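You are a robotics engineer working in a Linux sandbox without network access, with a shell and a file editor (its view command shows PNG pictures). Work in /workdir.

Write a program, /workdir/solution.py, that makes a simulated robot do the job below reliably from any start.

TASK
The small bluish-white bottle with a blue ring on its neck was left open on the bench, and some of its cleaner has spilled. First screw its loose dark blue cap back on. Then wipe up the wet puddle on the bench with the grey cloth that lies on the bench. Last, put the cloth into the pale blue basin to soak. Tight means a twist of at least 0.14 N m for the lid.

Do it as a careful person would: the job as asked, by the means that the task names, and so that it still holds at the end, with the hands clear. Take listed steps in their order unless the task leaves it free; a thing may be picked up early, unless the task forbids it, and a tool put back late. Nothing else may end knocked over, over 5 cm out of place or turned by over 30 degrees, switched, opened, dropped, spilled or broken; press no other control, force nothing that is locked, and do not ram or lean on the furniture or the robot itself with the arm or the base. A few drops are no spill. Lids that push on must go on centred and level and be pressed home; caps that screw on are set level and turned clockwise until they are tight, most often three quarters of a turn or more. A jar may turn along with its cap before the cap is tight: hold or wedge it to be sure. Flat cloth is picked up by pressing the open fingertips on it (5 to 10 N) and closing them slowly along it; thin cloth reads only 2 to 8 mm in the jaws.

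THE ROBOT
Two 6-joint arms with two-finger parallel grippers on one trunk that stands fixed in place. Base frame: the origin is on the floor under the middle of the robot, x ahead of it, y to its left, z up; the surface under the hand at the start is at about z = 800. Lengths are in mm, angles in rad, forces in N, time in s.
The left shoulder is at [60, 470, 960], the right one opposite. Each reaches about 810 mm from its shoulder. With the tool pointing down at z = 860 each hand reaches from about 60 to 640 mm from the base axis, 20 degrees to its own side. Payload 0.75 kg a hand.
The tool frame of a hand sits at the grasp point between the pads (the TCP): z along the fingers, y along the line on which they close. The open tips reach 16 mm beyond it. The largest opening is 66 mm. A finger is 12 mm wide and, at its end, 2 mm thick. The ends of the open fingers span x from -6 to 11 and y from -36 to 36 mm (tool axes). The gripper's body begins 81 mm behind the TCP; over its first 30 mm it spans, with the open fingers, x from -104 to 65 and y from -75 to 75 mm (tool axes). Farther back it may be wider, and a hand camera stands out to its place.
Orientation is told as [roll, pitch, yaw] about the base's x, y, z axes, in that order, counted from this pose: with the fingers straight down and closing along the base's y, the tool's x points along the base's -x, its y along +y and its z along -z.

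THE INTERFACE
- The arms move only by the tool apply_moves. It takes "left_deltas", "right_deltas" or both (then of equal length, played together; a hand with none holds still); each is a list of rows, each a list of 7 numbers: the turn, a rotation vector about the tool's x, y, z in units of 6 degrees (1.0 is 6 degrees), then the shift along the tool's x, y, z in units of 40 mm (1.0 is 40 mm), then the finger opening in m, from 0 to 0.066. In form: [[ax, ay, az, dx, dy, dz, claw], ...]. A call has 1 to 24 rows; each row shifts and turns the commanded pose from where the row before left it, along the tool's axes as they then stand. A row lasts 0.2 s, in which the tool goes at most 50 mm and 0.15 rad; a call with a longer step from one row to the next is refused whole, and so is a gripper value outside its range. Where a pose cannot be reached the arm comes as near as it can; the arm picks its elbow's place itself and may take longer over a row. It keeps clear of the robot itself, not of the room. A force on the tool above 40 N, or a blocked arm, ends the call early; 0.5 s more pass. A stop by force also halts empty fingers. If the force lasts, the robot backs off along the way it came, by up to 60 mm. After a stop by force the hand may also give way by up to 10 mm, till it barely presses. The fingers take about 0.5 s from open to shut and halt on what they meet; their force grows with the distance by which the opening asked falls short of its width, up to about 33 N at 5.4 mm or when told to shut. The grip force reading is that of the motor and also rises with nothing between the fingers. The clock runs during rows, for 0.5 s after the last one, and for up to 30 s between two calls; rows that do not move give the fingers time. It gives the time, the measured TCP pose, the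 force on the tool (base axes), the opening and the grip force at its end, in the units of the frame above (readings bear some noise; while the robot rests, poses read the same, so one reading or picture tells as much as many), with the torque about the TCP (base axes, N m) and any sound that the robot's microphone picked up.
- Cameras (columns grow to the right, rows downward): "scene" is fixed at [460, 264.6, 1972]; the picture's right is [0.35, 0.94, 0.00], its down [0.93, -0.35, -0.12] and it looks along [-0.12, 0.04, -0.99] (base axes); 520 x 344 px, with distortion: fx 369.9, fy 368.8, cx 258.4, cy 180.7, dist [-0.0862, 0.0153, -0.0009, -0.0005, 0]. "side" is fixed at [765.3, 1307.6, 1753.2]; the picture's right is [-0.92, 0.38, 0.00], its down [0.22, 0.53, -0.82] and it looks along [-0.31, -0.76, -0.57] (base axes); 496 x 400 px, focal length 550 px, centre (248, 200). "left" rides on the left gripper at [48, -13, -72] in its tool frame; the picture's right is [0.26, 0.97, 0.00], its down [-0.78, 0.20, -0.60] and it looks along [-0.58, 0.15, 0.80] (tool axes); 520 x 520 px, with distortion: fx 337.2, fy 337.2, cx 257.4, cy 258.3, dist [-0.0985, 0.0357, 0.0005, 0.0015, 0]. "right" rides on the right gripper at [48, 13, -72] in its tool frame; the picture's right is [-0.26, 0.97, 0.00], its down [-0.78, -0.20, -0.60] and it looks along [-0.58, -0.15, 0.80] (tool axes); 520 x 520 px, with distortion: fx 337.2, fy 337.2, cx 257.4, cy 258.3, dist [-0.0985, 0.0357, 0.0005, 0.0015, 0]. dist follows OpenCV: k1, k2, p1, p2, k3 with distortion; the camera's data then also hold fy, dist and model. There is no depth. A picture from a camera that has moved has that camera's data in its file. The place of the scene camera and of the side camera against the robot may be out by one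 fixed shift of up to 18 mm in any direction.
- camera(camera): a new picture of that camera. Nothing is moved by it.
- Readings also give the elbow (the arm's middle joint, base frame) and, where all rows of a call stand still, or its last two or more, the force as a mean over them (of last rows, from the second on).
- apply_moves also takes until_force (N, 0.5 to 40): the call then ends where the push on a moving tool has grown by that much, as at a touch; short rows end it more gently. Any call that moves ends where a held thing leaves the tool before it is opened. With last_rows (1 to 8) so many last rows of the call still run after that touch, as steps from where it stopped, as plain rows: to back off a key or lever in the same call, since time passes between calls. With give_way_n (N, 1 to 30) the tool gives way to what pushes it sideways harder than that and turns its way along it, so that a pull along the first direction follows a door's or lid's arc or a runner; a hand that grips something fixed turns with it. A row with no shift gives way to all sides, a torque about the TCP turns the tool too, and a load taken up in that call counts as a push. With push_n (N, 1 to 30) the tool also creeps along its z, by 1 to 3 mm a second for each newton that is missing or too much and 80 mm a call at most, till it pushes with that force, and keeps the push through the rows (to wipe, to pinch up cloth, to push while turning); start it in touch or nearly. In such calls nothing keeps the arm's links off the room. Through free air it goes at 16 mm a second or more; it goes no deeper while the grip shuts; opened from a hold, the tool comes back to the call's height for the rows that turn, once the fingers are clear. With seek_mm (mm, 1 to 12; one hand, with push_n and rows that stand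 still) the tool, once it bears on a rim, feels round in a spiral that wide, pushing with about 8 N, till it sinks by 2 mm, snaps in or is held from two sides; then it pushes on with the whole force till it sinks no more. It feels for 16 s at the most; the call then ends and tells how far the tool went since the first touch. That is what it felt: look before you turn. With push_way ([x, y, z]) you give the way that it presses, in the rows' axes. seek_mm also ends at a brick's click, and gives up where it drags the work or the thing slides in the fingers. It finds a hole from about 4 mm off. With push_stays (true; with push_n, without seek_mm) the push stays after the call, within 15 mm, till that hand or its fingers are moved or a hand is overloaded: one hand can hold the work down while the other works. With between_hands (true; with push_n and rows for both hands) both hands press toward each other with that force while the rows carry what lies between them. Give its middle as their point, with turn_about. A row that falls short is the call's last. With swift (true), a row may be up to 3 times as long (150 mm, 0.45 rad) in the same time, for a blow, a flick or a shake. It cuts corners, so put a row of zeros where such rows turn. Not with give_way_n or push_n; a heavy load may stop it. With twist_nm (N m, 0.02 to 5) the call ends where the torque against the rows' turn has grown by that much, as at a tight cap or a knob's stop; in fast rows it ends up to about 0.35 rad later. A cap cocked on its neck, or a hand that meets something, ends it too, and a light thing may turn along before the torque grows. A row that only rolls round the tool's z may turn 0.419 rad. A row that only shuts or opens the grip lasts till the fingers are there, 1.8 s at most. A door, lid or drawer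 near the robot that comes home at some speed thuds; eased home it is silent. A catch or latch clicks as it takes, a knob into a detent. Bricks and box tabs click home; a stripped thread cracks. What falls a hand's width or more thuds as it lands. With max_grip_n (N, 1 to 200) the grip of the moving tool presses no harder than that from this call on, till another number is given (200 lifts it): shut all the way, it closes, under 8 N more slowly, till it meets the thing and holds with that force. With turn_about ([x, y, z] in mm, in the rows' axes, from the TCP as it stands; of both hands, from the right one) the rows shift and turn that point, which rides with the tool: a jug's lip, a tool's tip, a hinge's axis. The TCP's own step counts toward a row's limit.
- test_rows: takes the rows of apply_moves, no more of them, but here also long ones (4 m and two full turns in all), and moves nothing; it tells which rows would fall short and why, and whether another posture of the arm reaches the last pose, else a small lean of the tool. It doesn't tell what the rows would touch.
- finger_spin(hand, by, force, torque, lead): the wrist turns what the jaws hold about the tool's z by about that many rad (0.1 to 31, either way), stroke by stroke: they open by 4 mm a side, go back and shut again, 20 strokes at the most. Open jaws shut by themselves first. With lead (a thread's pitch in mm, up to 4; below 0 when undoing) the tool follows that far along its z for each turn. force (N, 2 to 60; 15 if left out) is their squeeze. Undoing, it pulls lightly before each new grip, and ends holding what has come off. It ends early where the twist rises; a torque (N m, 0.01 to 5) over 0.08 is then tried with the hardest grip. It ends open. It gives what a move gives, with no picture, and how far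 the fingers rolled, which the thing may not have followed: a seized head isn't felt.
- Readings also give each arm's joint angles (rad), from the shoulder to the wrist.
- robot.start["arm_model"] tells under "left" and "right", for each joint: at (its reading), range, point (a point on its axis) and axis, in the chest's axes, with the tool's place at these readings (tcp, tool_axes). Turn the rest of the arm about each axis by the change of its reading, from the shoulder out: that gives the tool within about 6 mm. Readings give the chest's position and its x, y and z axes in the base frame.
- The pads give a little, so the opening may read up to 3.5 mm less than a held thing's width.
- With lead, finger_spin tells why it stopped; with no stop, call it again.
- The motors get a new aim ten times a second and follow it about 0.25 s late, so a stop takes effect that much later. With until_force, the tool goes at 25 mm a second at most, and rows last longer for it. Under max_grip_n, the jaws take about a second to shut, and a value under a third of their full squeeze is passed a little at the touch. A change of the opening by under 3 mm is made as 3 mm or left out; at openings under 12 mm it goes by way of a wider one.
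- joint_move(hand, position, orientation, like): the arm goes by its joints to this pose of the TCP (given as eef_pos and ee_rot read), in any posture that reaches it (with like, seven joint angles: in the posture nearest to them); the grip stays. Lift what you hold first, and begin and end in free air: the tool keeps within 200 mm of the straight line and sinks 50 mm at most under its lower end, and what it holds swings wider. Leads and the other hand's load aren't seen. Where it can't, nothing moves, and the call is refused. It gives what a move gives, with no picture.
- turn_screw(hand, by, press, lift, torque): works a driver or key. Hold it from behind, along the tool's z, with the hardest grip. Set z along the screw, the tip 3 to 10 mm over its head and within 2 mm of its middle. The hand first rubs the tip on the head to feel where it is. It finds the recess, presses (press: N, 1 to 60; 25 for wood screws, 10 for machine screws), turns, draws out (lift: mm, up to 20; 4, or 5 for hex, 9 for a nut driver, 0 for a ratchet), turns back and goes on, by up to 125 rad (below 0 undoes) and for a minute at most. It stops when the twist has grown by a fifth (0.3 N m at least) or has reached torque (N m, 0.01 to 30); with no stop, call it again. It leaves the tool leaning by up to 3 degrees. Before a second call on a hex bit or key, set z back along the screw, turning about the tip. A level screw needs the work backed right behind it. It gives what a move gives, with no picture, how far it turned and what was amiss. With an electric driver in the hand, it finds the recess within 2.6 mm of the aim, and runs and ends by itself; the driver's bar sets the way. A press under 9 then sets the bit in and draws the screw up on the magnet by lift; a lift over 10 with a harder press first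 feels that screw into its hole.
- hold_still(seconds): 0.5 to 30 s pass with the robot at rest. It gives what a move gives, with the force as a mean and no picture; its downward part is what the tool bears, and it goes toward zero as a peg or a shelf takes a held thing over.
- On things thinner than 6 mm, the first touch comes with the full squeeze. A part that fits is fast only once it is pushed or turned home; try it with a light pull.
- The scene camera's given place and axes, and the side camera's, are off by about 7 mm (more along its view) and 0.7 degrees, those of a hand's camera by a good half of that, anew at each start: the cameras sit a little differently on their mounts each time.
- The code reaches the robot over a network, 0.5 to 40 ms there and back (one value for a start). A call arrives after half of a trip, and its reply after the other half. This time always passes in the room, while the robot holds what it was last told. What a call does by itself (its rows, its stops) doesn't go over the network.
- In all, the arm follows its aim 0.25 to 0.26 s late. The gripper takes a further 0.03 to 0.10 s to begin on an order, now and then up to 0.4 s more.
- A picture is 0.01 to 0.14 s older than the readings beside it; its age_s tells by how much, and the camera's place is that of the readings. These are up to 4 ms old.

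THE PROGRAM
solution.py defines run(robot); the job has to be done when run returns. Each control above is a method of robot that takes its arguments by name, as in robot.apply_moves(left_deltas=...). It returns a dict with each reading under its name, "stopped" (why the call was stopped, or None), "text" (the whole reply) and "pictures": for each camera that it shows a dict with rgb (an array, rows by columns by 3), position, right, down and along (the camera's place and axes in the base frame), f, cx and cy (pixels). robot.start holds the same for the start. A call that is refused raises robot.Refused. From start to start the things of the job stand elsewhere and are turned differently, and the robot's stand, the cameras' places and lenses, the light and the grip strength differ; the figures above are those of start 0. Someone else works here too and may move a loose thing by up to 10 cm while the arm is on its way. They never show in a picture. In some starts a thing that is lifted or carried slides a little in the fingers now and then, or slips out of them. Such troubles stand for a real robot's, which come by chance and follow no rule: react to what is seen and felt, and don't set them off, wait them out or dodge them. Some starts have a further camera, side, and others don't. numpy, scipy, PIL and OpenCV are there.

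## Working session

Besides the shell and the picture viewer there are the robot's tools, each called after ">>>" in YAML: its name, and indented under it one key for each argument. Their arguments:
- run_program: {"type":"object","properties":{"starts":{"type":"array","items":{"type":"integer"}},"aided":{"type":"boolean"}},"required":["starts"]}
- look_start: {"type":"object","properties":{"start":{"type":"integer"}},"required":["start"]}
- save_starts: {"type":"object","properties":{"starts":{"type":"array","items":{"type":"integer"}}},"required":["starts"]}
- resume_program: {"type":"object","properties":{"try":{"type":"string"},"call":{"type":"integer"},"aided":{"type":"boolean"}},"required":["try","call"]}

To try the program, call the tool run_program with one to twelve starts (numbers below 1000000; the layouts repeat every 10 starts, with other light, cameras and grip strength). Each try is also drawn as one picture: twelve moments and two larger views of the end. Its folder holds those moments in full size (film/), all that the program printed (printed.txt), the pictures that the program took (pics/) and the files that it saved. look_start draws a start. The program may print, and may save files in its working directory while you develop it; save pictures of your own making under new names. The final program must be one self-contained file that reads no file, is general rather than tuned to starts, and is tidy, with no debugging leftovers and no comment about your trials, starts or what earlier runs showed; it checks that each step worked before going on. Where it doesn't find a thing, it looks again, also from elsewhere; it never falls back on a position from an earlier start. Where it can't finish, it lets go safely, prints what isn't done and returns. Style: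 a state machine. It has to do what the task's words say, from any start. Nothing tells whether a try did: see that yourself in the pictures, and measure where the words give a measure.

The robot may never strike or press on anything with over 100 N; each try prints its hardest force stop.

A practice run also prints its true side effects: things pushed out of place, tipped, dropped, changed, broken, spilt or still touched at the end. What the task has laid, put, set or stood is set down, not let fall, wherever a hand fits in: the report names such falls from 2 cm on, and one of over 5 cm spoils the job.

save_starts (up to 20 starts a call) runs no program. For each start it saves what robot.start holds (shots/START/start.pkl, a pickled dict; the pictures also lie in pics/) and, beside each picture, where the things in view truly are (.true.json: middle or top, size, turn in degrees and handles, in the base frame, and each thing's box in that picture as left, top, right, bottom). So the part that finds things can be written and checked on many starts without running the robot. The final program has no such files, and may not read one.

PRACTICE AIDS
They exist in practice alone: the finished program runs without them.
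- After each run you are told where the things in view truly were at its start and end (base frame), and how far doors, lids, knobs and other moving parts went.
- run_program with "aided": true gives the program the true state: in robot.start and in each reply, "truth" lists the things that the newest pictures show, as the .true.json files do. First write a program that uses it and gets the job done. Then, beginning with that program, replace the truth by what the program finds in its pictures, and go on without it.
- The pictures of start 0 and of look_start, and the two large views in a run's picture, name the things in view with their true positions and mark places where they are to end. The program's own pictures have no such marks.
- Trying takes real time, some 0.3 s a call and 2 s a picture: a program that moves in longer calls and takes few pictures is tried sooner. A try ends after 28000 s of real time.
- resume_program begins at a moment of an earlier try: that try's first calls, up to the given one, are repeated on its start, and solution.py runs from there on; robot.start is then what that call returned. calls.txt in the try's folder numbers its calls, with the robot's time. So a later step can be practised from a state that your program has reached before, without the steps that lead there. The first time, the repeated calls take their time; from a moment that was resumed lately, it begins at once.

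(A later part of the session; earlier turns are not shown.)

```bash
        if length(hand.tcp - tcp) > 30:
            hand.travel(at_height(hand.tcp, tcp[2] - 30), pace=30)
            self.carry(hand, tcp, hand.facing(tcp))

    def inspect(self):
        """With the cloth out of the way, looks for what is left of the puddle."""
        self.over_basin()
        for viewpoint, overview in self.overviews():
            places = self.sight(viewpoint, overview)
            if viewpoint == "scene" and "basin" in places:
                self.places.note("basin", places["basin"], viewpoint)
            middle = self.places["puddle"].mean(0) - self.places.correction(viewpoint)
            if overview.wetness()[1][distances(GRID, middle) < 45].mean() < 0.8:
                continue
            left_over, _ = overview.puddle(100, distances(GRID, middle) < 80)
            if left_over is None:
                self.wiped = True
                return self.soak
            self.places.note("puddle", left_over, viewpoint)
            break
        return self.wipe if self.wipes < 4 else self.soak

    def soak(self):
        """Lowers the cloth to the bottom of the basin, lets go, and sees that it lies there."""
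        hand = self.left
        self.over_basin()
        basin = self.places["basin"]
        hand.travel(basin + 220 * UP, hand.facing(basin), pace=25)
        hand.move(basin + 62 * UP, hand.tipped(basin + 62 * UP, hand.facing(basin)), pace=15, near_z=10)
        self.check_hold(hand)
        hand.grip(OPEN, rows=5)
        hand.holds = None
        self.park(hand)
        self.find("cloth")
        if distances(self.places["cloth"], self.places["basin"]).max() > 140:
            raise Trouble("the cloth does not lie in the basin")
        self.soaked = True
        return None


def run(robot):
    Job(robot).run()

E
python3 - <<'E'
p='/workdir/src/d_job.py'; s=open(p).read()
a=s.index('    def let_go'); b=s.index('    # ------------------------------------------------------------ states: getting ready')
s=s[:a]+'''    def let_go(self, keep_bottle=False):
        """Sets down what the hands hold, and parks them."""
        for hand in (self.left,) if keep_bottle else (self.left, self.right):
            try:
                if hand.holds == "bottle":
                    self.set_bottle_back()
                elif hand.holds:
                    self.lay_down(hand)
            except Trouble as trouble:
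                print(f"setting down the {hand.holds}: {trouble}")
            try:
                if hand.claw < OPEN:
                    hand.grip(OPEN, rows=4)
                hand.holds = None
                self.park(hand)
            except Trouble as trouble:
                print(f"parking the {hand.name} hand: {trouble}")

'''+s[b:]
s=s.replace("keep_bottle=not self.capped and self.right.opening > 45","keep_bottle=self.right.holds == \"bottle\" and self.right.opening > 45 and not self.capped")
s=s.replace('''    def set_bottle_back(self, hand):
        """Lets go of the bottle where it was taken, or just beside that if the cloth will need the room."""
''','''    def set_bottle_back(self):
        """Lets go of the bottle where it was taken, or just beside that if the cloth will need the room."""
        hand = self.right
''').replace("self.set_bottle_back(self.right)","self.set_bottle_back()")
open(p,'w').write(s)
E
cat > my/full.py <<'E'
def _wrap():
    import functools
    def short(t,n):
        x=tru(t.rig,n)
        return None if not x else (x['centre'],x.get('tilt'),x.get('yaw'))
    for name in 'prepare survey recover hold_bottle pick_cap seat_cap regrip_cap tighten release_bottle pick_cloth fetch_cloth wipe inspect soak slide_bottle lay_down stand_cap'.split():
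        if not hasattr(Job,name): continue
        def mk(f,name):
            @functools.wraps(f)
            def g(self,*a,**k):
                print(f'== {name} t={self.rig.reading["t"]} call={len(LOG)}',*[x for x in a if isinstance(x,np.ndarray)])
                try: return f(self,*a,**k)
                finally:
                    m=lambda x: (x if x.ndim==1 else x.mean(0))[:2]
                    if name in('survey','inspect','soak'): print('  seen',*[f'{n} {m(self.places[n])}'+('' if self.places.sightings[n][1]=='scene' else '*') for n in sorted(self.places.sightings)],*[e[:2] for e in self.places.errors])
                    if name=='tighten': print('  turned',self.turned)
                    if 'truth' in self.rig.reading and name not in('prepare','survey'): print('  true',short(self,'bottle'),short(self,'lid'),short(self,'cloth'))
            return g
        setattr(Job,name,mk(getattr(Job,name),name))
    G=globals()
    for name in('find_cap','find_bottle'):
        def mk(f,name):
            def g(*a,**k):
                r=f(*a,**k)
                if not QUIET or r is None: show(f'  [{len(LOG)}] {name}',r)
                return r
            return g
        G[name]=mk(G[name],name)
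    tw=Job.twist; last=[0]; QUIET=[]
    def twist(self):
        r=tw(self)
        if last[0]!=len(LOG): print(f'  [{len(LOG)}] twist {r:.3f} j6 {self.left.joints[6]:.2f} z {self.left.tcp[2]}',(self.rig.reading['stopped'] or '')[:60])
        last[0]=len(LOG); return r
    Job.twist=twist
    sh=Job.see_held_cap; JOB=[]
    def see(self,view):
        QUIET.append(1); JOB[:]=[self]
        try: sh(self,view)
        finally: QUIET.clear(); print(f'  [{len(LOG)}] in hand',self.cap_in_hand.origin,np.degrees(self.cap_in_hand.axis[:2]),self.left.opening,end='')
    Job.see_held_cap=see
    pl=Arm.plumb
    def plumb(self,thing):
        r=pl(self,thing)
        if JOB and self.holds=='cap':
            j=JOB[0]; b,c=tru(j.rig,'bottle'),tru(j.rig,'lid')
            print('  off',self.tcp+self.axes@j.cap_in_hand.at(-14)-r.at(MOUTH),'sup %.2f'%thing.support['all'],*(['true',np.subtract(c['centre'],b['centre'])-[0,0,104.8],b['tilt'],c['tilt']] if b and c else []))
        return r
    Arm.plumb=plumb
    cc=Job.check_hold
    def check(self,hand):
        if hand.holds=='cloth': print(f'  [{len(LOG)}] cloth',hand.tcp,hand.opening)
        return cc(self,hand)
    Job.check_hold=check
    call=Rig.call
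    def c(self,control,**a):
        r=call(self,control,**a)
        n=[x for x in notes(r) if x!='taken' and 'torque grew' not in x]
        if n: print(f'  [{len(LOG)}] {control}:',[x[:200] for x in n])
        return r
    Rig.call=c
_wrap()
def run(robot):
    try: Job(robot).run()
    finally: dump()
E
sh mk.sh my/full.py && python3 -m pyflakes solution.py 2>/dev/null | head
```

```text
(no output)
```

>>> run_program:
  starts: [1,2,4,5,7]
  aided: true

```text
start 1: the program ran to its end; ended at 162 s after 106 calls; force stops 0; side effects: none; picture: runs/017_start1/film.png
truly, at the start (base frame, mm): tile wash bottle middle [297.0, 35.0, 891.0], turned -106.0 degrees; square grey cloth middle [519.0, -93.0, 818.0], its own corners [[547.0, -20.0, 803.0], [478.0, -101.0, 803.0], [532.0, -242.0, 803.0], [433.0, -72.0, 804.0]], 33% lying open; pale blue basin middle [479.0, 462.0, 866.0], turned -11.0 degrees; lid middle [310.0, 120.0, 814.0], turned -90.0 degrees
truly, at the end (base frame, mm): tile wash bottle middle [280.0, 24.0, 891.0], turned -107.0 degrees; square grey cloth middle [483.0, 434.0, 827.0], its own corners [[393.0, 440.0, 807.0], [480.0, 388.0, 829.0], [463.0, 381.0, 807.0], [416.0, 402.0, 821.0]], 24% lying open; pale blue basin middle [479.0, 462.0, 866.0], turned -11.0 degrees
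truly, parts that move: spray bottle trigger turns from 0 (shut) to 20 (open) degrees: -0 at the start, -0 to -0 on the way, -0 at the end
 true [-2.  -2.  12.2] 0 1
  [43] in hand [1.  0.2 7.6] [ 0.6 -0.2] 26.3  off [-0.9 -0.6  2.5] sup 0.96 true [-1.   0.   1.2] 0 1
  [45] in hand [1.1 0.1 7.6] [ 0.8 -0.1] 26.3  off [-2.2  1.6 17.5] sup 0.95 true [-2.   2.  16.2] 0 1
  [47] in hand [1.1 0.1 7.6] [ 0.7 -0.2] 26.3  off [ 2.5 -2.8  8.5] sup 0.94 true [ 2.  -3.   7.2] 0 1
  [49] in hand [1.1 0.1 7.6] [ 0.8 -0.1] 26.3  off [0.7 0.2 6.7] sup 0.96 true [1.  0.  5.2] 0 1
  true ([277.0, 33.0, 892.0], 0, -108.0) ([277.0, 33.0, 976.0], 0, -63.0) ([519.0, -93.0, 818.0], None, None)
== tighten t=55.9 call=51
  [54] twist 0.082 j6 1.55 z 981.4 
  [55] twist 0.093 j6 -0.85 z 979.4 
  [56] twist -0.264 j6 -2.38 z 978.2 stopped in row 16 (left hand): the torque grew by the amount
  [57] twist 0.299 j6 -2.39 z 978.2 
  [58] twist 0.642 j6 -2.42 z 978.2 
  [61] find_cap (array([276.6,  21.9, 970.5]), array([-2.9,  0.2]), {'body': 0.96, 'all': 0.96})
  turned 4.760999999999999
  true ([278.0, 32.0, 892.0], 0, -109.0) ([278.0, 32.0, 973.0], 0, 25.0) ([519.0, -93.0, 818.0], None, None)
== release_bottle t=80.8 call=64
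== slide_bottle t=80.8 call=64 [278.8  11.7 800. ]
  true ([280.0, 25.0, 892.0], 0, -109.0) ([280.0, 24.0, 973.0], 0, 26.0) ([519.0, -93.0, 818.0], None, None)
  true ([280.0, 24.0, 891.0], 0, -107.0) None ([519.0, -93.0, 818.0], None, None)
== survey t=91.3 call=71
  seen basin [476.8 442.6] bottle [282.9  11.3] cap [307.1 110.4]* cloth [ 520.2 -104.9] puddle [425.4  87.4] [-5.2 -8.4] [-14.   -4.1]
== pick_cloth t=91.3 call=72
  [83] cloth [ 475.5  -43.8 1042.8] 17.0
  true ([280.0, 24.0, 891.0], 0, -107.0) ([280.0, 24.0, 972.0], 0, 28.0) ([486.0, -58.0, 1012.0], None, None)
== wipe t=112.3 call=83
  [84] cloth [ 456.9   50.  1028.7] 16.6
  [87] cloth [458.7  48.5 827.2] 16.6
  [94] cloth [ 392.8  116.9 1047.9] 16.6
  true ([280.0, 24.0, 891.0], 0, -107.0) ([280.0, 24.0, 972.0], 0, 28.0) ([390.0, 108.0, 1015.0], None, None)
== inspect t=144.5 call=94
  [96] cloth [ 475.   444.4 1170.1] 15.9
  seen basin [476.3 444.7] bottle [282.9  11.3] cap [307.1 110.4]* cloth [ 520.2 -104.9] puddle [425.4  87.4] [-5.2 -8.4] [-14.   -4.1]
  true ([280.0, 24.0, 891.0], 0, -107.0) None ([482.0, 430.0, 1133.0], None, None)
== soak t=148.9 call=97
  [100] cloth [476.4 443.8 862.2] 15.9
  seen basin [476.9 442.6] bottle [282.9  11.3] cap [307.1 110.4]* cloth [473.4 422.4] puddle [425.4  87.4] [-5.2 -8.4] [-14.   -4.1]
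  true ([280.0, 24.0, 891.0], 0, -107.0) None ([483.0, 434.0, 827.0], None, None)
The job is done.

start 2: the program ran to its end; ended at 163 s after 107 calls; force stops 0; side effects: none; picture: runs/017_start2/film.png
truly, at the start (base frame, mm): tile wash bottle middle [300.0, 9.0, 891.0], turned -25.0 degrees; square grey cloth middle [519.0, -93.0, 818.0], its own corners [[547.0, -20.0, 803.0], [478.0, -101.0, 803.0], [532.0, -243.0, 803.0], [433.0, -72.0, 804.0]], 33% lying open; pale blue basin middle [441.0, 473.0, 866.0], turned -114.0 degrees; lid middle [310.0, 120.0, 814.0], turned -90.0 degrees
truly, at the end (base frame, mm): tile wash bottle middle [292.0, 4.0, 891.0], turned -26.0 degrees; square grey cloth middle [447.0, 455.0, 827.0], its own corners [[349.0, 449.0, 807.0], [458.0, 426.0, 811.0], [418.0, 399.0, 807.0], [388.0, 408.0, 821.0]], 26% lying open; pale blue basin middle [441.0, 473.0, 866.0], turned -114.0 degrees
truly, parts that move: spray bottle trigger turns from 0 (shut) to 20 (open) degrees: -0 at the start, -0 to -0 on the way, -0 at the end
[46] in hand [0.8 0.  6.8] [ 0.8 -0.8] 26.3  off [-0.7 -0.8  4.5] sup 0.91 true [ 0.  -1.   3.2] 0 1
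  [48] in hand [0.8 0.  6.8] [ 0.9 -0.7] 26.3  off [-0.7 -0.9  2.2] sup 0.91 true [-1.  -1.   0.2] 0 1
  [50] in hand [0.8 0.  6.8] [ 0.8 -0.8] 26.3  off [-1.8  0.9 18.2] sup 0.89 true [-1.   1.  16.2] 0 2
  [52] in hand [0.9 0.  6.7] [ 1.1 -0.7] 26.3  off [ 1.4 -2.7 13.2] sup 0.94 true [ 1.  -2.  11.2] 0 2
  [54] in hand [0.8 0.  6.8] [ 1.  -0.8] 26.3  off [-0.2  0.1  7.3] sup 0.94 true [0.  1.  6.2] 0 2
  true ([286.0, 38.0, 892.0], 0, -25.0) ([286.0, 39.0, 976.0], 0, -116.0) ([519.0, -93.0, 818.0], None, None)
== tighten t=61.4 call=56
  [59] twist 0.111 j6 1.55 z 980.3 
  [60] twist 0.051 j6 -0.85 z 978.3 
  [61] twist -0.119 j6 -2.40 z 976.7 stopped in row 17 (left hand): the torque grew by the amount
  [62] twist 0.527 j6 -2.41 z 976.7 
  [65] find_cap (array([286.3,  30.1, 970.4]), array([-2.6, -0.1]), {'body': 0.97, 'all': 0.97})
  turned 4.747
  true ([287.0, 38.0, 892.0], 0, -26.0) ([288.0, 38.0, 973.0], 0, -28.0) ([519.0, -93.0, 818.0], None, None)
== release_bottle t=84.9 call=68
== slide_bottle t=84.9 call=68 [290.2  -7.1 800. ]
  true ([292.0, 3.0, 892.0], 0, -26.0) ([292.0, 3.0, 973.0], 0, -27.0) ([519.0, -93.0, 818.0], None, None)
  true ([292.0, 4.0, 891.0], 0, -26.0) None ([519.0, -93.0, 818.0], None, None)
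== survey t=96.1 call=75
  seen basin [450.7 460.8] bottle [292.7  -4.1] cap [308.2 112.5]* cloth [515.9 -95.9] puddle [423.3  90.4] [16.6 -2.2] [8.9 3.9]
== pick_cloth t=96.1 call=76
  [87] cloth [ 475.3  -50.7 1040. ] 16.8
  true ([292.0, 4.0, 891.0], 0, -26.0) ([292.0, 4.0, 972.0], 0, -27.0) ([487.0, -60.0, 1008.0], None, None)
== wipe t=118.2 call=87
  [88] cloth [ 451.5   59.6 1044. ] 16.5
  [90] cloth [457.   58.8 838.5] 16.2
  [96] cloth [ 399.1  115.4 1048.9] 16.2
  true ([292.0, 4.0, 891.0], 0, -26.0) ([292.0, 4.0, 972.0], 0, -27.0) ([398.0, 113.0, 1015.0], None, None)
== inspect t=146.0 call=96
  [98] cloth [ 446.6  463.5 1180. ] 15.4
  seen basin [446.1 463.4] bottle [292.7  -4.1] cap [308.2 112.5]* cloth [515.9 -95.9] puddle [423.3  90.4] [16.6 -2.2] [8.9 3.9]
  true ([292.0, 4.0, 891.0], 0, -26.0) None ([447.0, 455.0, 1142.0], None, None)
== soak t=150.5 call=99
  [101] cloth [447.9 464.8 867.7] 15.4
  seen basin [450.6 460.8] bottle [292.7  -4.1] cap [308.2 112.5]* cloth [453.7 428. ] puddle [423.3  90.4] [16.6 -2.2] [8.9 3.9]
  true ([292.0, 4.0, 891.0], 0, -26.0) None ([447.0, 455.0, 827.0], None, None)
The job is done.

start 4: the program ran to its end; ended at 158 s after 101 calls; force stops 0; side effects: none; picture: runs/017_start4/film.png
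truly, at the start (base frame, mm): tile wash bottle middle [289.0, 17.0, 891.0], turned 124.0 degrees; square grey cloth middle [569.0, -93.0, 818.0], its own corners [[597.0, -20.0, 803.0], [528.0, -101.0, 803.0], [582.0, -242.0, 803.0], [483.0, -72.0, 804.0]], 33% lying open; pale blue basin middle [424.0, 459.0, 866.0], turned -99.0 degrees; lid middle [360.0, 120.0, 814.0], turned -90.0 degrees
truly, at the end (base frame, mm): tile wash bottle middle [288.0, 19.0, 891.0], turned 124.0 degrees; square grey cloth middle [438.0, 455.0, 825.0], its own corners [[341.0, 495.0, 807.0], [428.0, 411.0, 819.0], [413.0, 422.0, 807.0], [358.0, 444.0, 820.0]], 27% lying open; pale blue basin middle [424.0, 459.0, 866.0], turned -99.0 degrees
truly, parts that move: yellow bench drawer slides from 0 (shut) to 330 (open) mm: 0 at the start, 0 to 0 on the way, 0 at the end; green bench drawer slides from 0 (shut) to 330 (open) mm: 0 at the start, 0 to 0 on the way, 0 at the end; spray bottle trigger turns from 0 (shut) to 20 (open) degrees: -0 at the start, -0 to -0 on the way, -0 at the end; blue bench drawer slides from 0 (shut) to 330 (open) mm: 0 at the start, 0 to 0 on the way, 0 at the end
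1] [ 3.1 -0.4] 26.4  off [-0.4 -3.7 13.4] sup 0.95 true [-1.  -3.  12.2] 0 1
  [42] in hand [-0.4  0.1  3.1] [ 3.  -0.3] 26.4  off [ 0.6 -1.1  1.6] sup 0.95 true [0.  0.  0.2] 0 0
  [44] in hand [-0.3  0.1  3.1] [ 2.9 -0.6] 26.4  off [-0.   0.9 21. ] sup 0.93 true [-1.   2.  19.2] 0 0
  [46] in hand [-0.3  0.2  3.1] [ 3.2 -0.3] 26.4  off [ 0.7 -1.6  8.8] sup 0.94 true [ 0.  -1.   7.2] 0 1
  [48] in hand [-0.4  0.2  3.2] [ 3.2 -0.2] 26.4  off [-0.1  0.1  7. ] sup 0.95 true [-1.   1.   6.2] 0 1
  true ([286.0, 19.0, 892.0], 0, 125.0) ([286.0, 20.0, 976.0], 0, -25.0) ([569.0, -93.0, 818.0], None, None)
== tighten t=56.3 call=50
  [53] twist 0.120 j6 1.53 z 980.6 
  [54] twist 0.061 j6 -0.88 z 978.7 
  [55] twist -0.026 j6 -2.37 z 977.6 stopped in row 16 (left hand): the torque grew by the amount
  [56] twist 0.579 j6 -2.38 z 977.6 
  [59] find_cap (array([287.7,  11.5, 973.7]), array([-4.7,  0. ]), {'body': 0.93, 'all': 0.93})
  turned 4.698
  true ([287.0, 18.0, 892.0], 0, 124.0) ([287.0, 18.0, 973.0], 0, 64.0) ([569.0, -93.0, 818.0], None, None)
== release_bottle t=78.8 call=62
== slide_bottle t=78.8 call=62 [282.1  12.4 800. ]
  true ([287.0, 18.0, 892.0], 0, 124.0) ([287.0, 18.0, 973.0], 0, 64.0) ([569.0, -93.0, 818.0], None, None)
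  true ([288.0, 19.0, 891.0], 0, 124.0) None ([569.0, -93.0, 818.0], None, None)
== survey t=88.0 call=67
  seen basin [423.7 453.3] bottle [283.9  15.6] cap [358.4 112.9]* cloth [561.1 -99. ] puddle [469.4  98.7] [-9.3 -1.5] [ -7.8 -12.4]
== pick_cloth t=88.0 call=68
  [79] cloth [ 501.4  -41.2 1039. ] 10.5
  true ([288.0, 19.0, 891.0], 0, 124.0) ([288.0, 19.0, 972.0], 0, 64.0) ([531.0, -65.0, 1002.0], None, None)
== wipe t=111.4 call=79
  [80] cloth [ 501.7   67.1 1044.3] 10.2
  [82] cloth [506.5  67.3 835.3] 10.2
  [89] cloth [ 434.4  130.1 1047.1] 10.2
  true ([288.0, 19.0, 891.0], 0, 124.0) ([288.0, 19.0, 972.0], 0, 64.0) ([453.0, 117.0, 991.0], None, None)
== inspect t=141.1 call=89
  [91] cloth [ 425.5  453.4 1163.3] 9.9
  seen basin [422.8 453.2] bottle [283.9  15.6] cap [358.4 112.9]* cloth [561.1 -99. ] puddle [469.4  98.7] [-9.3 -1.5] [ -7.8 -12.4]
  true ([288.0, 19.0, 891.0], 0, 124.0) None ([441.0, 450.0, 1102.0], None, None)
== soak t=145.2 call=92
  [95] cloth [422.6 453.5 862.1] 9.9
  seen basin [423.9 453. ] bottle [283.9  15.6] cap [358.4 112.9]* cloth [426.6 459.7] puddle [469.4  98.7] [-9.3 -1.5] [ -7.8 -12.4]
  true ([288.0, 19.0, 891.0], 0, 124.0) None ([438.0, 455.0, 825.0], None, None)
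The job is done.

start 5: the program ran to its end; ended at 144 s after 93 calls; force stops 0; side effects: none; picture: runs/017_start5/film.png
truly, at the start (base frame, mm): tile wash bottle middle [314.0, 76.0, 891.0], turned 118.0 degrees; square grey cloth middle [519.0, -43.0, 818.0], its own corners [[547.0, 30.0, 803.0], [478.0, -51.0, 803.0], [532.0, -192.0, 803.0], [433.0, -22.0, 804.0]], 33% lying open; pale blue basin middle [511.0, 402.0, 866.0], turned -91.0 degrees; lid middle [310.0, 170.0, 814.0], turned -90.0 degrees
truly, at the end (base frame, mm): tile wash bottle middle [294.0, 60.0, 891.0], turned 114.0 degrees; square grey cloth middle [516.0, 401.0, 827.0], its own corners [[439.0, 417.0, 807.0], [503.0, 355.0, 820.0], [514.0, 347.0, 807.0], [440.0, 367.0, 816.0]], 22% lying open; pale blue basin middle [511.0, 402.0, 866.0], turned -91.0 degrees; lid middle [294.0, 60.0, 972.0], turned 111.0 degrees
 1.3 13.5 68.2] sup 0.87 true [ 0.  13.  67.2] 0 0
  [33] in hand [-0.7  0.1  2.6] [ 2.2 -0.4] 26.2  off [ 0.5 -2.6 43.2] sup 0.82 true [ 0.  -1.  41.2] 0 0
  [35] in hand [-0.6  0.1  2.6] [ 2.1 -0.4] 26.2  off [-1.3 -1.8 19.4] sup 0.87 true [-2.  -1.  17.2] 0 1
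  [37] in hand [-0.7  0.1  2.6] [ 2.1 -0.1] 26.2  off [-0.4 -0.1  7. ] sup 0.84 true [-1.   1.   5.2] 0 1
  true ([315.0, 77.0, 892.0], 0, 118.0) ([315.0, 77.0, 976.0], 0, 25.0) ([519.0, -43.0, 818.0], None, None)
== tighten t=44.8 call=39
  [42] twist 0.095 j6 1.50 z 977.5 
  [43] twist 0.085 j6 -0.90 z 976.2 
  [44] twist -0.355 j6 -2.36 z 974.5 stopped in row 16 (left hand): the torque grew by the amount
  [45] twist 0.284 j6 -2.36 z 974.5 
  [46] twist 0.334 j6 -2.41 z 974.4 
  [47] twist 0.545 j6 -2.44 z 974.4 
  [50] find_cap (array([320. ,  82.8, 973.1]), array([-3.3, -1.1]), {'body': 0.93, 'all': 0.93})
  turned 4.739999999999998
  true ([316.0, 77.0, 892.0], 0, 118.0) ([316.0, 77.0, 972.0], 0, 115.0) ([519.0, -43.0, 818.0], None, None)
== release_bottle t=68.1 call=53
== slide_bottle t=68.1 call=53 [295.2  68.  800. ]
  true ([294.0, 61.0, 891.0], 0, 117.0) ([294.0, 61.0, 972.0], 0, 114.0) ([519.0, -43.0, 818.0], None, None)
  true ([294.0, 60.0, 891.0], 0, 114.0) ([294.0, 60.0, 972.0], 0, 111.0) ([519.0, -43.0, 818.0], None, None)
== survey t=78.9 call=60
  seen basin [512.1 405.7] bottle [296.   61.9] cap [312.5 176.7]* cloth [519.4 -36.6] puddle [424.9 153.3] [0.9 0.2] [1.  3.5]
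== pick_cloth t=78.9 call=61
  [72] cloth [ 492.5   -8.3 1043.7] 17.8
  true ([294.0, 60.0, 891.0], 0, 114.0) ([294.0, 60.0, 972.0], 0, 111.0) ([499.0, -25.0, 1014.0], None, None)
== wipe t=99.9 call=72
  [73] cloth [ 456.   124.3 1030.4] 17.2
  [76] cloth [457.5 129.3 840.1] 17.0
  [82] cloth [ 403.1  170.7 1045.1] 17.2
  true ([294.0, 60.0, 891.0], 0, 114.0) ([294.0, 60.0, 972.0], 0, 111.0) ([401.0, 160.0, 1007.0], None, None)
== inspect t=127.6 call=82
  [84] cloth [ 513.2  403.4 1169.9] 16.2
  seen basin [512.7 405.4] bottle [296.   61.9] cap [312.5 176.7]* cloth [519.4 -36.6] puddle [424.9 153.3] [0.9 0.2] [1.  3.5]
  true ([294.0, 60.0, 891.0], 0, 114.0) None ([521.0, 401.0, 1132.0], None, None)
== soak t=131.2 call=85
  [87] cloth [513.2 406.4 861.4] 16.0
  seen basin [512.1 405.7] bottle [296.   61.9] cap [312.5 176.7]* cloth [507.2 413.2] puddle [424.9 153.3] [0.9 0.2] [1.  3.5]
  true ([294.0, 60.0, 891.0], 0, 114.0) ([294.0, 60.0, 972.0], 0, 111.0) ([516.0, 401.0, 827.0], None, None)
The job is done.

start 7: the program ran to its end; ended at 163 s after 109 calls; force stops 0; side effects: none; picture: runs/017_start7/film.png
truly, at the start (base frame, mm): tile wash bottle middle [381.0, -53.0, 891.0], turned -21.0 degrees; square grey cloth middle [519.0, -93.0, 818.0], its own corners [[547.0, -20.0, 803.0], [478.0, -101.0, 803.0], [532.0, -243.0, 803.0], [433.0, -72.0, 804.0]], 33% lying open; pale blue basin middle [426.0, 436.0, 866.0], turned -175.0 degrees; lid middle [310.0, 120.0, 814.0], turned -90.0 degrees
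truly, at the end (base frame, mm): tile wash bottle middle [382.0, -56.0, 891.0], turned -22.0 degrees; square grey cloth middle [450.0, 431.0, 829.0], its own corners [[387.0, 451.0, 807.0], [455.0, 383.0, 808.0], [474.0, 404.0, 807.0], [409.0, 378.0, 807.0]], 24% lying open; pale blue basin middle [426.0, 436.0, 866.0], turned -175.0 degrees
truly, parts that move: spray bottle trigger turns from 0 (shut) to 20 (open) degrees: -0 at the start, -0 to -0 on the way, -0 at the end
 6.8] [ 3.2 -0.8] 26.4  off [ 0.3 -2.2 11.5] sup 0.81 true [ 0.  -1.  10.2] 0 1
  [48] in hand [2.2 0.1 6.8] [ 3.3 -0.9] 26.4  off [-0.1 -0.5  1.5] sup 0.79 true [0.  0.  0.2] 0 1
  [50] in hand [2.2 0.  6.7] [ 3.3 -0.9] 26.4  off [-1.1  0.8 20.7] sup 0.85 true [-1.   1.  19.2] 0 1
  [52] in hand [2.2 0.  6.7] [ 3.4 -0.8] 26.4  off [ 1.2 -1.1 10.3] sup 0.86 true [ 1.  -1.   9.2] 0 1
  [54] in hand [2.2 0.  6.7] [ 3.5 -0.8] 26.4  off [ 0.6 -0.3  9.1] sup 0.88 true [0.  0.  8.2] 0 1
  true ([333.0, 46.0, 892.0], 0, -22.0) ([333.0, 46.0, 976.0], 0, 17.0) ([519.0, -93.0, 818.0], None, None)
== tighten t=60.2 call=56
  [59] twist 0.022 j6 1.48 z 985.4 
  [60] twist 0.093 j6 -0.91 z 983.0 
  [61] twist -0.236 j6 -2.49 z 981.0 stopped in row 17 (left hand): the torque grew by the amount
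  [62] twist 0.381 j6 -2.50 z 981.1 
  [65] find_cap (array([334.1,  52.1, 975.1]), array([-2.8, -1.3]), {'body': 0.95, 'all': 0.95})
  turned 4.777
  true ([334.0, 46.0, 892.0], 0, -23.0) ([334.0, 46.0, 973.0], 0, 106.0) ([519.0, -93.0, 818.0], None, None)
== release_bottle t=82.5 call=68
== slide_bottle t=82.5 call=68 [379.5 -52.2 800. ]
  true ([382.0, -57.0, 892.0], 1, -22.0) ([383.0, -57.0, 973.0], 1, 107.0) ([519.0, -93.0, 818.0], None, None)
  true ([382.0, -56.0, 891.0], 0, -22.0) None ([519.0, -93.0, 818.0], None, None)
== survey t=95.2 call=75
  seen basin [438.1 442.4] bottle [385.6 -54.1] cap [309.5 123.6]* cloth [521.8 -89.6] puddle [427.7 105.6] [15.1 14.5] [ 6.2 12.3]
== pick_cloth t=95.2 call=76
  [87] cloth [ 507.2   -7.9 1042.7] 15.5
  true ([382.0, -56.0, 891.0], 0, -22.0) ([382.0, -56.0, 972.0], 0, 107.0) ([506.0, -47.0, 1010.0], None, None)
== wipe t=117.2 call=87
  [88] cloth [ 463.5   68.9 1026.5] 14.7
  [91] cloth [466.4  68.3 834.2] 14.7
  [98] cloth [ 400.4  132.7 1045.7] 14.6
  true ([382.0, -56.0, 891.0], 0, -22.0) ([382.0, -56.0, 972.0], 0, 107.0) ([409.0, 107.0, 1003.0], None, None)
== inspect t=147.2 call=98
  [100] cloth [ 432.2  445.6 1176.5] 14.0
  seen basin [435.7 441.3] bottle [385.6 -54.1] cap [309.5 123.6]* cloth [521.8 -89.6] puddle [427.7 105.6] [15.1 14.5] [ 6.2 12.3]
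  true ([382.0, -56.0, 891.0], 0, -22.0) None ([448.0, 434.0, 1130.0], None, None)
== soak t=151.4 call=101
  [103] cloth [440.1 442.4 870.6] 12.9
  seen basin [438.1 442.4] bottle [385.6 -54.1] cap [309.5 123.6]* cloth [448.5 440.9] puddle [427.7 105.6] [15.1 14.5] [ 6.2 12.3]
  true ([382.0, -56.0, 891.0], 0, -22.0) None ([450.0, 431.0, 829.0], None, None)
The job is done.
```

```bash
cd /workdir && ls && ls my src runs | head -120 && wc -l src/*.py && cat src/a_geom.py src/b_view.py
```

```text
__pycache__
mk.sh
my
pics
runs
shots
solution.py
src
start0
my:
a.png
a1.py
a2.py
a3.py
a4.py
a5.py
a6.py
a7.py
b.png
b1.py
b2.py
b3.py
b4.py
b5.py
c1.py
c2.py
c3.py
c4.py
c5.py
c6.py
cam.py
e1.py
e2.py
e3.py
e4.py
e5.py
e6.py
e7.py
e8.py
e9.py
full.py
lay.py
lib0.py
m.py
off.py
r.py
sheet.py
sheet_scene_0.png
sheet_scene_10.png
src_v1
t.py
t2.py
v0.py

runs:
002_start0
003_start0
004_start0
004_start5
005_start0
006_start0
007_start0
007_start16
008_start0
009_start0
010_start0
011_start0
012_start0
013_start0
015_start0
016_start1
016_start2
016_start4
016_start5
016_start6
016_start7
016_start8
016_start9
017_start1
017_start2
017_start4
017_start5
017_start7

src:
a_geom.py
b_view.py
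b_wide.py
c_arm.py
d_job.py
dbg.py
  100 src/a_geom.py
  271 src/b_view.py
  172 src/b_wide.py
  222 src/c_arm.py
  613 src/d_job.py
   18 src/dbg.py
 1396 total
"""Cap the bottle, wipe up the puddle with the cloth, and put the cloth in the basin.

The right hand steadies the bottle; the left hand works the cap and the cloth.
The fixed cameras give rough places. Every grip is aimed with the hand's own
camera, which sees things relative to the fingers, so errors in the arm's
readings cancel. Lengths are in mm, angles in rad.
"""
from collections import Counter

import cv2
import numpy as np
from scipy import ndimage
from scipy.spatial.transform import Rotation

UP = np.array([0.0, 0.0, 1.0])
FINGERS_DOWN = np.diag([-1.0, 1.0, -1.0])
OPEN = 66.0
BENCH = 800.0
HAND_LENGTH, LINK_LENGTH = 200.0, 303.0  # wrist to TCP; upper arm and forearm
REACH = 592.0  # shoulder to wrist, with the elbow still a little bent

# Shapes as (radius, height) profiles: the cap's from its middle, the bottle's from its blue ring.
CAP_RADIUS, CAP_HEIGHT = 14.0, 28.0
CAP = ((0, -13.9), (13.9, -13.9), (13.9, 13), (13.1, 13.9), (0, 13.9))
FOOT, MOUTH, BODY_RADIUS, MOUTH_RADIUS, RING_RADIUS = -153.1, 28.7, 30.0, 9.7, 12.5
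BODY = ((0, FOOT), (27.8, FOOT), (30, -147.7), (30, -34.7), (28.6, -27.9), (14.5, -5))
NECK = ((11, 5), (11, MOUTH), (0, MOUTH))
BASIN_RADIUS, BASIN_HEIGHT = 185.0, 131.0


class Trouble(Exception):
    """A step did not work out."""


# ---------------------------------------------------------------- geometry

def unit(v):
    v = np.asarray(v, float)
    return v / max(np.linalg.norm(v), 1e-9)


def length(v):
    return float(np.linalg.norm(v))


def turn(vector):
    return cv2.Rodrigues(np.asarray(vector, float))[0]


def turn_vector(matrix):
    return Rotation.from_matrix(matrix).as_rotvec()


def angle_between(a, b):
    return float(np.arccos(np.clip(unit(a) @ unit(b), -1, 1)))


def swing(a, b):
    """The least rotation that takes direction a to direction b."""
    return turn(unit(np.cross(a, b)) * angle_between(a, b))


def orthonormal(matrix):
    u, _, v = np.linalg.svd(np.asarray(matrix, float))
    return u @ v


def heading(angle):
    return np.array([np.cos(angle), np.sin(angle), 0.0])


def bearing(v):
    return float(np.arctan2(v[1], v[0]))


def level(v):
    return np.array([v[0], v[1], 0.0])


def at_height(point, z):
    return np.array([point[0], point[1], z], float)


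def distances(points, place):
    """How far each point lies from a place, seen from above."""
    return np.linalg.norm((points - place)[..., :2], axis=-1)


def tool_axes(along, camera_side):
    """Tool axes with the fingers pointing `along` and the hand camera towards `camera_side`."""
    z = unit(along)
    y = unit(np.cross(z, camera_side))
    return np.column_stack([np.cross(y, z), y, z])


def leaning_axes(yaw, lean):
    """Tool axes that lean from straight down towards `yaw`, with the fingers closing on a level line."""
    return tool_axes(heading(yaw) * np.sin(lean) - UP * np.cos(lean), -heading(yaw) * np.cos(lean) - UP * np.sin(lean))


# ---------------------------------------------------------------- pictures

class View:
    """A picture together with the pose and the lens of its camera."""

    def __init__(self, picture):
        self.axes = orthonormal([picture["right"], picture["down"], picture["along"]])
        self.eye = np.array(picture["position"], float)
        self.lens = np.array([[picture["f"], 0, picture["cx"]],
                              [0, picture.get("fy", picture["f"]), picture["cy"]], [0, 0, 1]], float)
        self.dist = np.array(picture.get("dist", np.zeros(5)), float)
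        self.rgb = np.asarray(picture["rgb"], np.float32)
        smooth = cv2.GaussianBlur(self.rgb, (0, 0), 0.8)
        smooth *= 170 / np.percentile(smooth[..., 1], 80)
        r, g, b = smooth.transpose(2, 0, 1)
        self.grey = (r + g + b) / 3
        self.blue = (b - np.maximum(r, g)) / (b + 25)
        self.band = cv2.GaussianBlur(np.clip(self.blue - 0.17, 0, 0.3), (0, 0), 1.5)
        self.black = ((smooth.max(2) < 58) & (self.blue < 0.2)).astype(np.float32)
        self.covered = np.zeros_like(self.grey)
        self.channels = [self.grey, 2.5 * (b - r), 2.5 * (b - g)]
        self.size = np.array(self.grey.shape[::-1])

    def pixels(self, points):
        local = (np.atleast_2d(points) - self.eye) @ self.axes.T
        x, y = (local[:, :2] / np.maximum(local[:, 2:], 1)).T
        k1, k2, p1, p2, k3 = self.dist
        rr = np.minimum(x * x + y * y, 1.6)
        gain = 1 + rr * (k1 + rr * (k2 + rr * k3))
        bent = np.column_stack([x * gain + 2 * p1 * x * y + p2 * (rr + 2 * x * x),
                                y * gain + 2 * p2 * x * y + p1 * (rr + 2 * y * y)])
        return bent * np.diag(self.lens)[:2] + self.lens[:2, 2]

    def rays(self, pixels):
        flat = cv2.undistortPoints(np.array(pixels, float).reshape(-1, 1, 2), self.lens, self.dist)
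        rays = np.column_stack([flat.reshape(-1, 2), np.ones(len(flat))]) @ self.axes
        return rays / np.linalg.norm(rays, axis=1, keepdims=True)

    def cover(self, points):
        """Leaves out the part of the picture that lies behind a convex thing."""
        hull = cv2.convexHull(self.pixels(points).round().astype(np.int32))
        cv2.fillConvexPoly(self.covered, hull, 1)
        cv2.polylines(self.covered, [hull], True, 1, 9)
        self.blue[self.covered > 0] = 0

    def inside(self, pixels, margin=3):
        return ((pixels >= margin) & (pixels < self.size - 1 - margin)).all(-1)


def sample(image, pixels):
    return ndimage.map_coordinates(image, [pixels[..., 1], pixels[..., 0]], order=1, mode="nearest")


def find_edges(view, pixels, kind, reach):
    """Searches across a projected curve; gives the points found, their normals and their weights."""
    tangent = np.gradient(pixels, axis=0)
    tangent /= np.linalg.norm(tangent, axis=1, keepdims=True) + 1e-9
    normal = tangent[:, ::-1] * [1, -1]
    steps = np.arange(-reach - 1.5, reach + 1.51, 0.5)
    across = pixels[:, None] + steps[:, None] * normal[:, None]

    def profile(image):
        return sum(sample(image, across + k * tangent[:, None]) for k in (-1.5, 0, 1.5)) / 3

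    def slope(image):
        values = profile(image)
        return values[:, 2:] - values[:, :-2]

    if kind == "ring":
        strength = 250 * profile(view.band)[:, 1:-1]
    elif kind == "finger":
        strength = np.abs(slope(view.grey)) / 3
    else:
        strength = np.sqrt(sum(slope(channel) ** 2 for channel in view.channels))
    steps = steps[1:-1]
    peaks = strength[:, 1:-1] >= np.maximum(strength[:, :-2], strength[:, 2:])
    best = 1 + np.argmax(peaks * np.sqrt(strength[:, 1:-1]) * np.exp(-0.5 * (steps[1:-1] / reach) ** 2), 1)
    a, b, c = (strength[np.arange(len(best)), best + k] for k in (-1, 0, 1))
    offset = steps[best] + 0.25 * np.clip((a - c) / np.minimum(a - 2 * b + c, -1e-9), -1, 1)
    found = pixels + offset[:, None] * normal
    visible = view.inside(pixels) & (sample(view.covered, pixels) + sample(view.covered, found) == 0)
    if kind == "body":
        for side in (-3, 3):
            visible &= sample(view.black, found + side * normal) < 0.5
    weight = visible * (b >= np.maximum(a, c)) * np.clip(b / 7, 0, 1)
    return found, normal, weight, visible


def fit_outline(view, curves, project, guess, spread, reaches):
    """Adjusts the numbers in `guess` until a model's curves lie on the picture's edges.

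    `curves(x)` gives the model's (points, kind) pairs, `project(x, points)` their pixels, and `spread`
    says how far each number may be off. Returns the numbers and, for each kind of curve, the share of
    its visible points that lie on an edge.
    """
    guess, spread = np.asarray(guess, float), np.asarray(spread, float)
    x = guess.copy()
    for reach in reaches:
        model = [(points, kind) for points, kind in curves(x) if len(points) > 1]
        points = np.vstack([points for points, _ in model])
        found, normal, weight, visible = map(np.concatenate, zip(
            *(find_edges(view, project(x, curve), kind, reach) for curve, kind in model)))
        for _ in range(3):
            now = project(x, points)
            miss = ((found - now) * normal).sum(1)
            gain = np.column_stack([((project(x + 1e-3 * step, points) - now) * normal).sum(1) * 1e3
                                    for step in np.diag(spread)])
            trust = weight / (1 + (3 * miss / reach) ** 2)
            x += spread * np.linalg.solve(gain.T @ (gain * trust[:, None]) + 2 * np.eye(len(x)),
                                          gain.T @ (trust * miss) - 2 * (x - guess) / spread)
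    kinds = np.concatenate([[kind] * len(curve) for curve, kind in model])
    miss = ((found - project(x, points)) * normal).sum(1)
    good = np.minimum(2 * weight, 1) * np.exp(-(miss / 1.5) ** 2)
    groups = {kind: kinds == kind for _, kind in model} | {"all": np.ones(len(kinds), bool)}
    return x, {kind: good[group].sum() / max(visible[group].sum(), 0.4 * group.sum()) for kind, group in groups.items()}


class Round:
    """Where a round thing is: its origin and its axis, and how well its outline fitted."""

    def __init__(self, origin, axis, support=None):
        self.origin, self.axis, self.support = np.asarray(origin, float), unit(axis), support

    def at(self, height):
        return self.origin + height * self.axis

    def rims(self, radius, *heights):
        """Points on circles round the axis."""
        frame = tool_axes(self.axis, np.eye(3)[np.argmin(np.abs(self.axis))])
        circle = radius * np.array([heading(angle) for angle in np.linspace(0, 2 * np.pi, 24)]) @ frame.T
        return np.vstack([self.at(height) + circle for height in heights])

    def frame(self, eye):
        """Axes with z along the thing and x towards the eye."""
        return tool_axes(self.axis, eye - self.origin)


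def revolve(eye, radius, height, angle):
    """Points of a round thing in its own frame, with angles counted from the side that faces the eye."""
    radius, height, angle = np.broadcast_arrays(radius, height, angle + bearing(eye))
    return np.column_stack([radius * np.cos(angle), radius * np.sin(angle), height])


def silhouette(eye, profile, spacing, widest=np.pi):
    """The two halves of the outline of a convex profile of (radius, height) pairs, given bottom first."""
    knots = []
    for (r0, z0), (r1, z1) in zip(profile, profile[1:]):
        cos = (r0 + (r1 - r0) * (eye[2] - z0) / max(z1 - z0, 1e-6)) / max(length(eye[:2]), 1e-3)
        angle = np.arccos(np.clip(cos, -1, 1))
        knots += [(r0, z0, angle), (r1, z1, angle)]
    knots = np.array(knots)
    step = np.diff(knots, axis=0)
    run = np.r_[0, np.cumsum(np.hypot(np.hypot(step[:, 0], step[:, 1]), knots[1:, 0] * step[:, 2]))]
    radius, height, angle = (np.interp(np.arange(0, run[-1], spacing), run, column) for column in knots.T)
    keep = (angle > 1e-3) & (angle < widest - 1e-3)
    return [revolve(eye, radius[keep], height[keep], side * angle[keep]) for side in (1, -1)]


def fit_round(view, guess, curves, shift, tip, reaches):
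    """Fits a round thing's place and lean; `curves(eye)` gives its model in its own frame."""
    frame = guess.frame(view.eye)

    def pose(x):
        return guess.origin + x[:3], frame @ turn([x[3], x[4], 0])

    def project(x, points):
        origin, axes = pose(x)
        return view.pixels(origin + points @ axes.T)

    def model(x):
        origin, axes = pose(x)
        return curves((view.eye - origin) @ axes)

    x, support = fit_outline(view, model, project, np.zeros(5), [shift] * 3 + [tip] * 2, reaches)
    origin, axes = pose(x)
    return Round(origin, axes[:, 2], support)


def blue_blobs(view, threshold, least):
    """The pixels of each patch of strong blue."""
    labels, count = ndimage.label(view.blue > threshold, np.ones((3, 3)))
    blobs = [np.argwhere(labels[box] == i + 1)[:, ::-1] + [box[1].start, box[0].start]
             for i, box in enumerate(ndimage.find_objects(labels))]
    return [blob for blob in blobs if len(blob) >= least]


def bottle_curves(eye):
    shown = 1.5 if eye[2] > 0 else 1.1
    curves = [(revolve(eye, RING_RADIUS, 0, np.linspace(-shown, shown, 30)), "ring")]
    curves += [(half, "body") for half in silhouette(eye, BODY, 3.0, 2.3) + silhouette(eye, NECK, 2.0)]
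    if eye[2] > MOUTH + 0.3 * length(eye[:2]):
        curves += [(revolve(eye, MOUTH_RADIUS, MOUTH, np.linspace(-3.1, 3.1, 40)), "mouth")]
    return curves


def best_fit(view, guess, curves, ranges, tip):
    """The best of several fits that begin at other ranges and leans than the guess."""
    frame = guess.frame(view.eye)
    leans = [0 * UP] + [sign * 0.05 * frame[:, i] for i in (0, 1) for sign in (1, -1)]
    fits = [fit_round(view, Round(view.eye + scale * (guess.origin - view.eye), guess.axis + lean),
                      curves, 10.0, tip, (6, 4, 3, 2, 2)) for scale in ranges for lean in leans]
    return max(fits, key=lambda fit: fit.support["all"])


def find_bottle(view, expected, within):
    """The bottle whose ring shows in a hand picture near the expected one, or None."""
    found = []
    for blob in blue_blobs(view, 0.22, 40):
        rays = view.rays(blob[:: max(1, len(blob) // 150)])
        middle = unit(rays.mean(0))
        width = np.ptp(rays @ unit(np.cross(middle, expected.axis)))
        guess = Round(view.eye + middle * (2 * RING_RADIUS + 2) / max(width, 1e-3), expected.axis)
        guess.origin -= 0.6 * RING_RADIUS * guess.frame(view.eye)[:, 0]
        if length(guess.origin - expected.origin) < within + 40 and abs(guess.origin[2] - expected.origin[2]) < 50:
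            bottle = best_fit(view, guess, bottle_curves, (0.87, 0.94, 1.0, 1.05), 0.08)
            if (bottle.support["ring"] > 0.5 and bottle.support["body"] > 0.55
                    and length(bottle.origin - expected.origin) < within):
                found.append(bottle)
    return max(found, key=lambda bottle: bottle.support["all"], default=None)


def cap_curves(eye):
    return [(half, "body") for half in silhouette(eye, CAP, 1.2)]


def find_cap(view, expected, within):
    """The cap that shows in a hand picture near the expected one, or None."""
    guesses = [expected]
    for blob in blue_blobs(view, 0.18, 150):
        hull = cv2.convexHull(blob.astype(np.float32))
        middle = unit(view.rays((blob.min(0) + blob.max(0)) / 2)[0])
        lean = angle_between(middle, expected.axis)
        face = np.pi * CAP_RADIUS ** 2 * abs(np.cos(lean)) + 2 * CAP_RADIUS * CAP_HEIGHT * np.sin(lean)
        solid_angle = max(cv2.contourArea(hull), 1) * (middle @ view.axes[2]) ** 3 / view.lens[0, 0] ** 2
        guesses.append(Round(view.eye + middle * (np.sqrt(face / solid_angle) + 4), expected.axis))
    found = []
    for guess in guesses:
        if length(guess.origin - expected.origin) < within + 30:
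            cap = best_fit(view, guess, cap_curves, (0.95, 1.02), 0.08)
            blue = sample(view.blue, view.pixels(cap.rims(CAP_RADIUS - 2, -12, 0, 12)))
            if (cap.support["all"] > 0.6 and length(cap.origin - expected.origin) < within
                    and blue.mean() > 0.15 and np.percentile(blue, 85) > 0.3):
                found.append(cap)
    return max(found, key=lambda cap: cap.support["all"], default=None)


# The edges of a fingertip that stand out in the hand camera: tool axes, y from the pad's face.
FINGER_EDGES = (((-0.7, -0.1, 14.1), (-8.9, 2.0, -9.9), 25),
                ((7.1, -0.1, 15.6), (1.6, -0.2, 15.5), 8),
                ((9.7, 2.7, 13.4), (16.5, 12.8, -16.3), 20))


def fit_mount(view, opening):
    """Corrects a view that is given in tool axes by the look of the fingers; tells if that worked."""
    eye, axes = view.eye, view.axes
    edges = [((np.linspace(a, b, count) + [0, opening / 2, 0]) * [1, side, 1], "finger")
             for side in (-1, 1) for a, b, count in FINGER_EDGES]

    def project(x, points):
        return view.pixels(eye + (points - eye - x[:3]) @ turn(x[3:]).T)

    contrast = np.hypot(*np.gradient(cv2.GaussianBlur(view.grey, (0, 0), 2.5)))
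    shifts = np.mgrid[-14:15, -14:15, -15:16:3].reshape(3, -1).T @ axes
    points = (np.vstack([edge for edge, _ in edges]) - shifts[:, None]).reshape(-1, 3)
    scores = sample(np.sqrt(contrast), view.pixels(points)).reshape(len(shifts), -1).sum(1)
    x, support = fit_outline(view, lambda x: edges, project, np.r_[shifts[np.argmax(scores)], 0, 0, 0],
                             [5, 5, 5, 0.008, 0.008, 0.008], (8, 5, 3, 2, 2))
    view.eye, view.axes = eye + x[:3], axes @ turn(x[3:])
    return support["finger"] > 0.85
```

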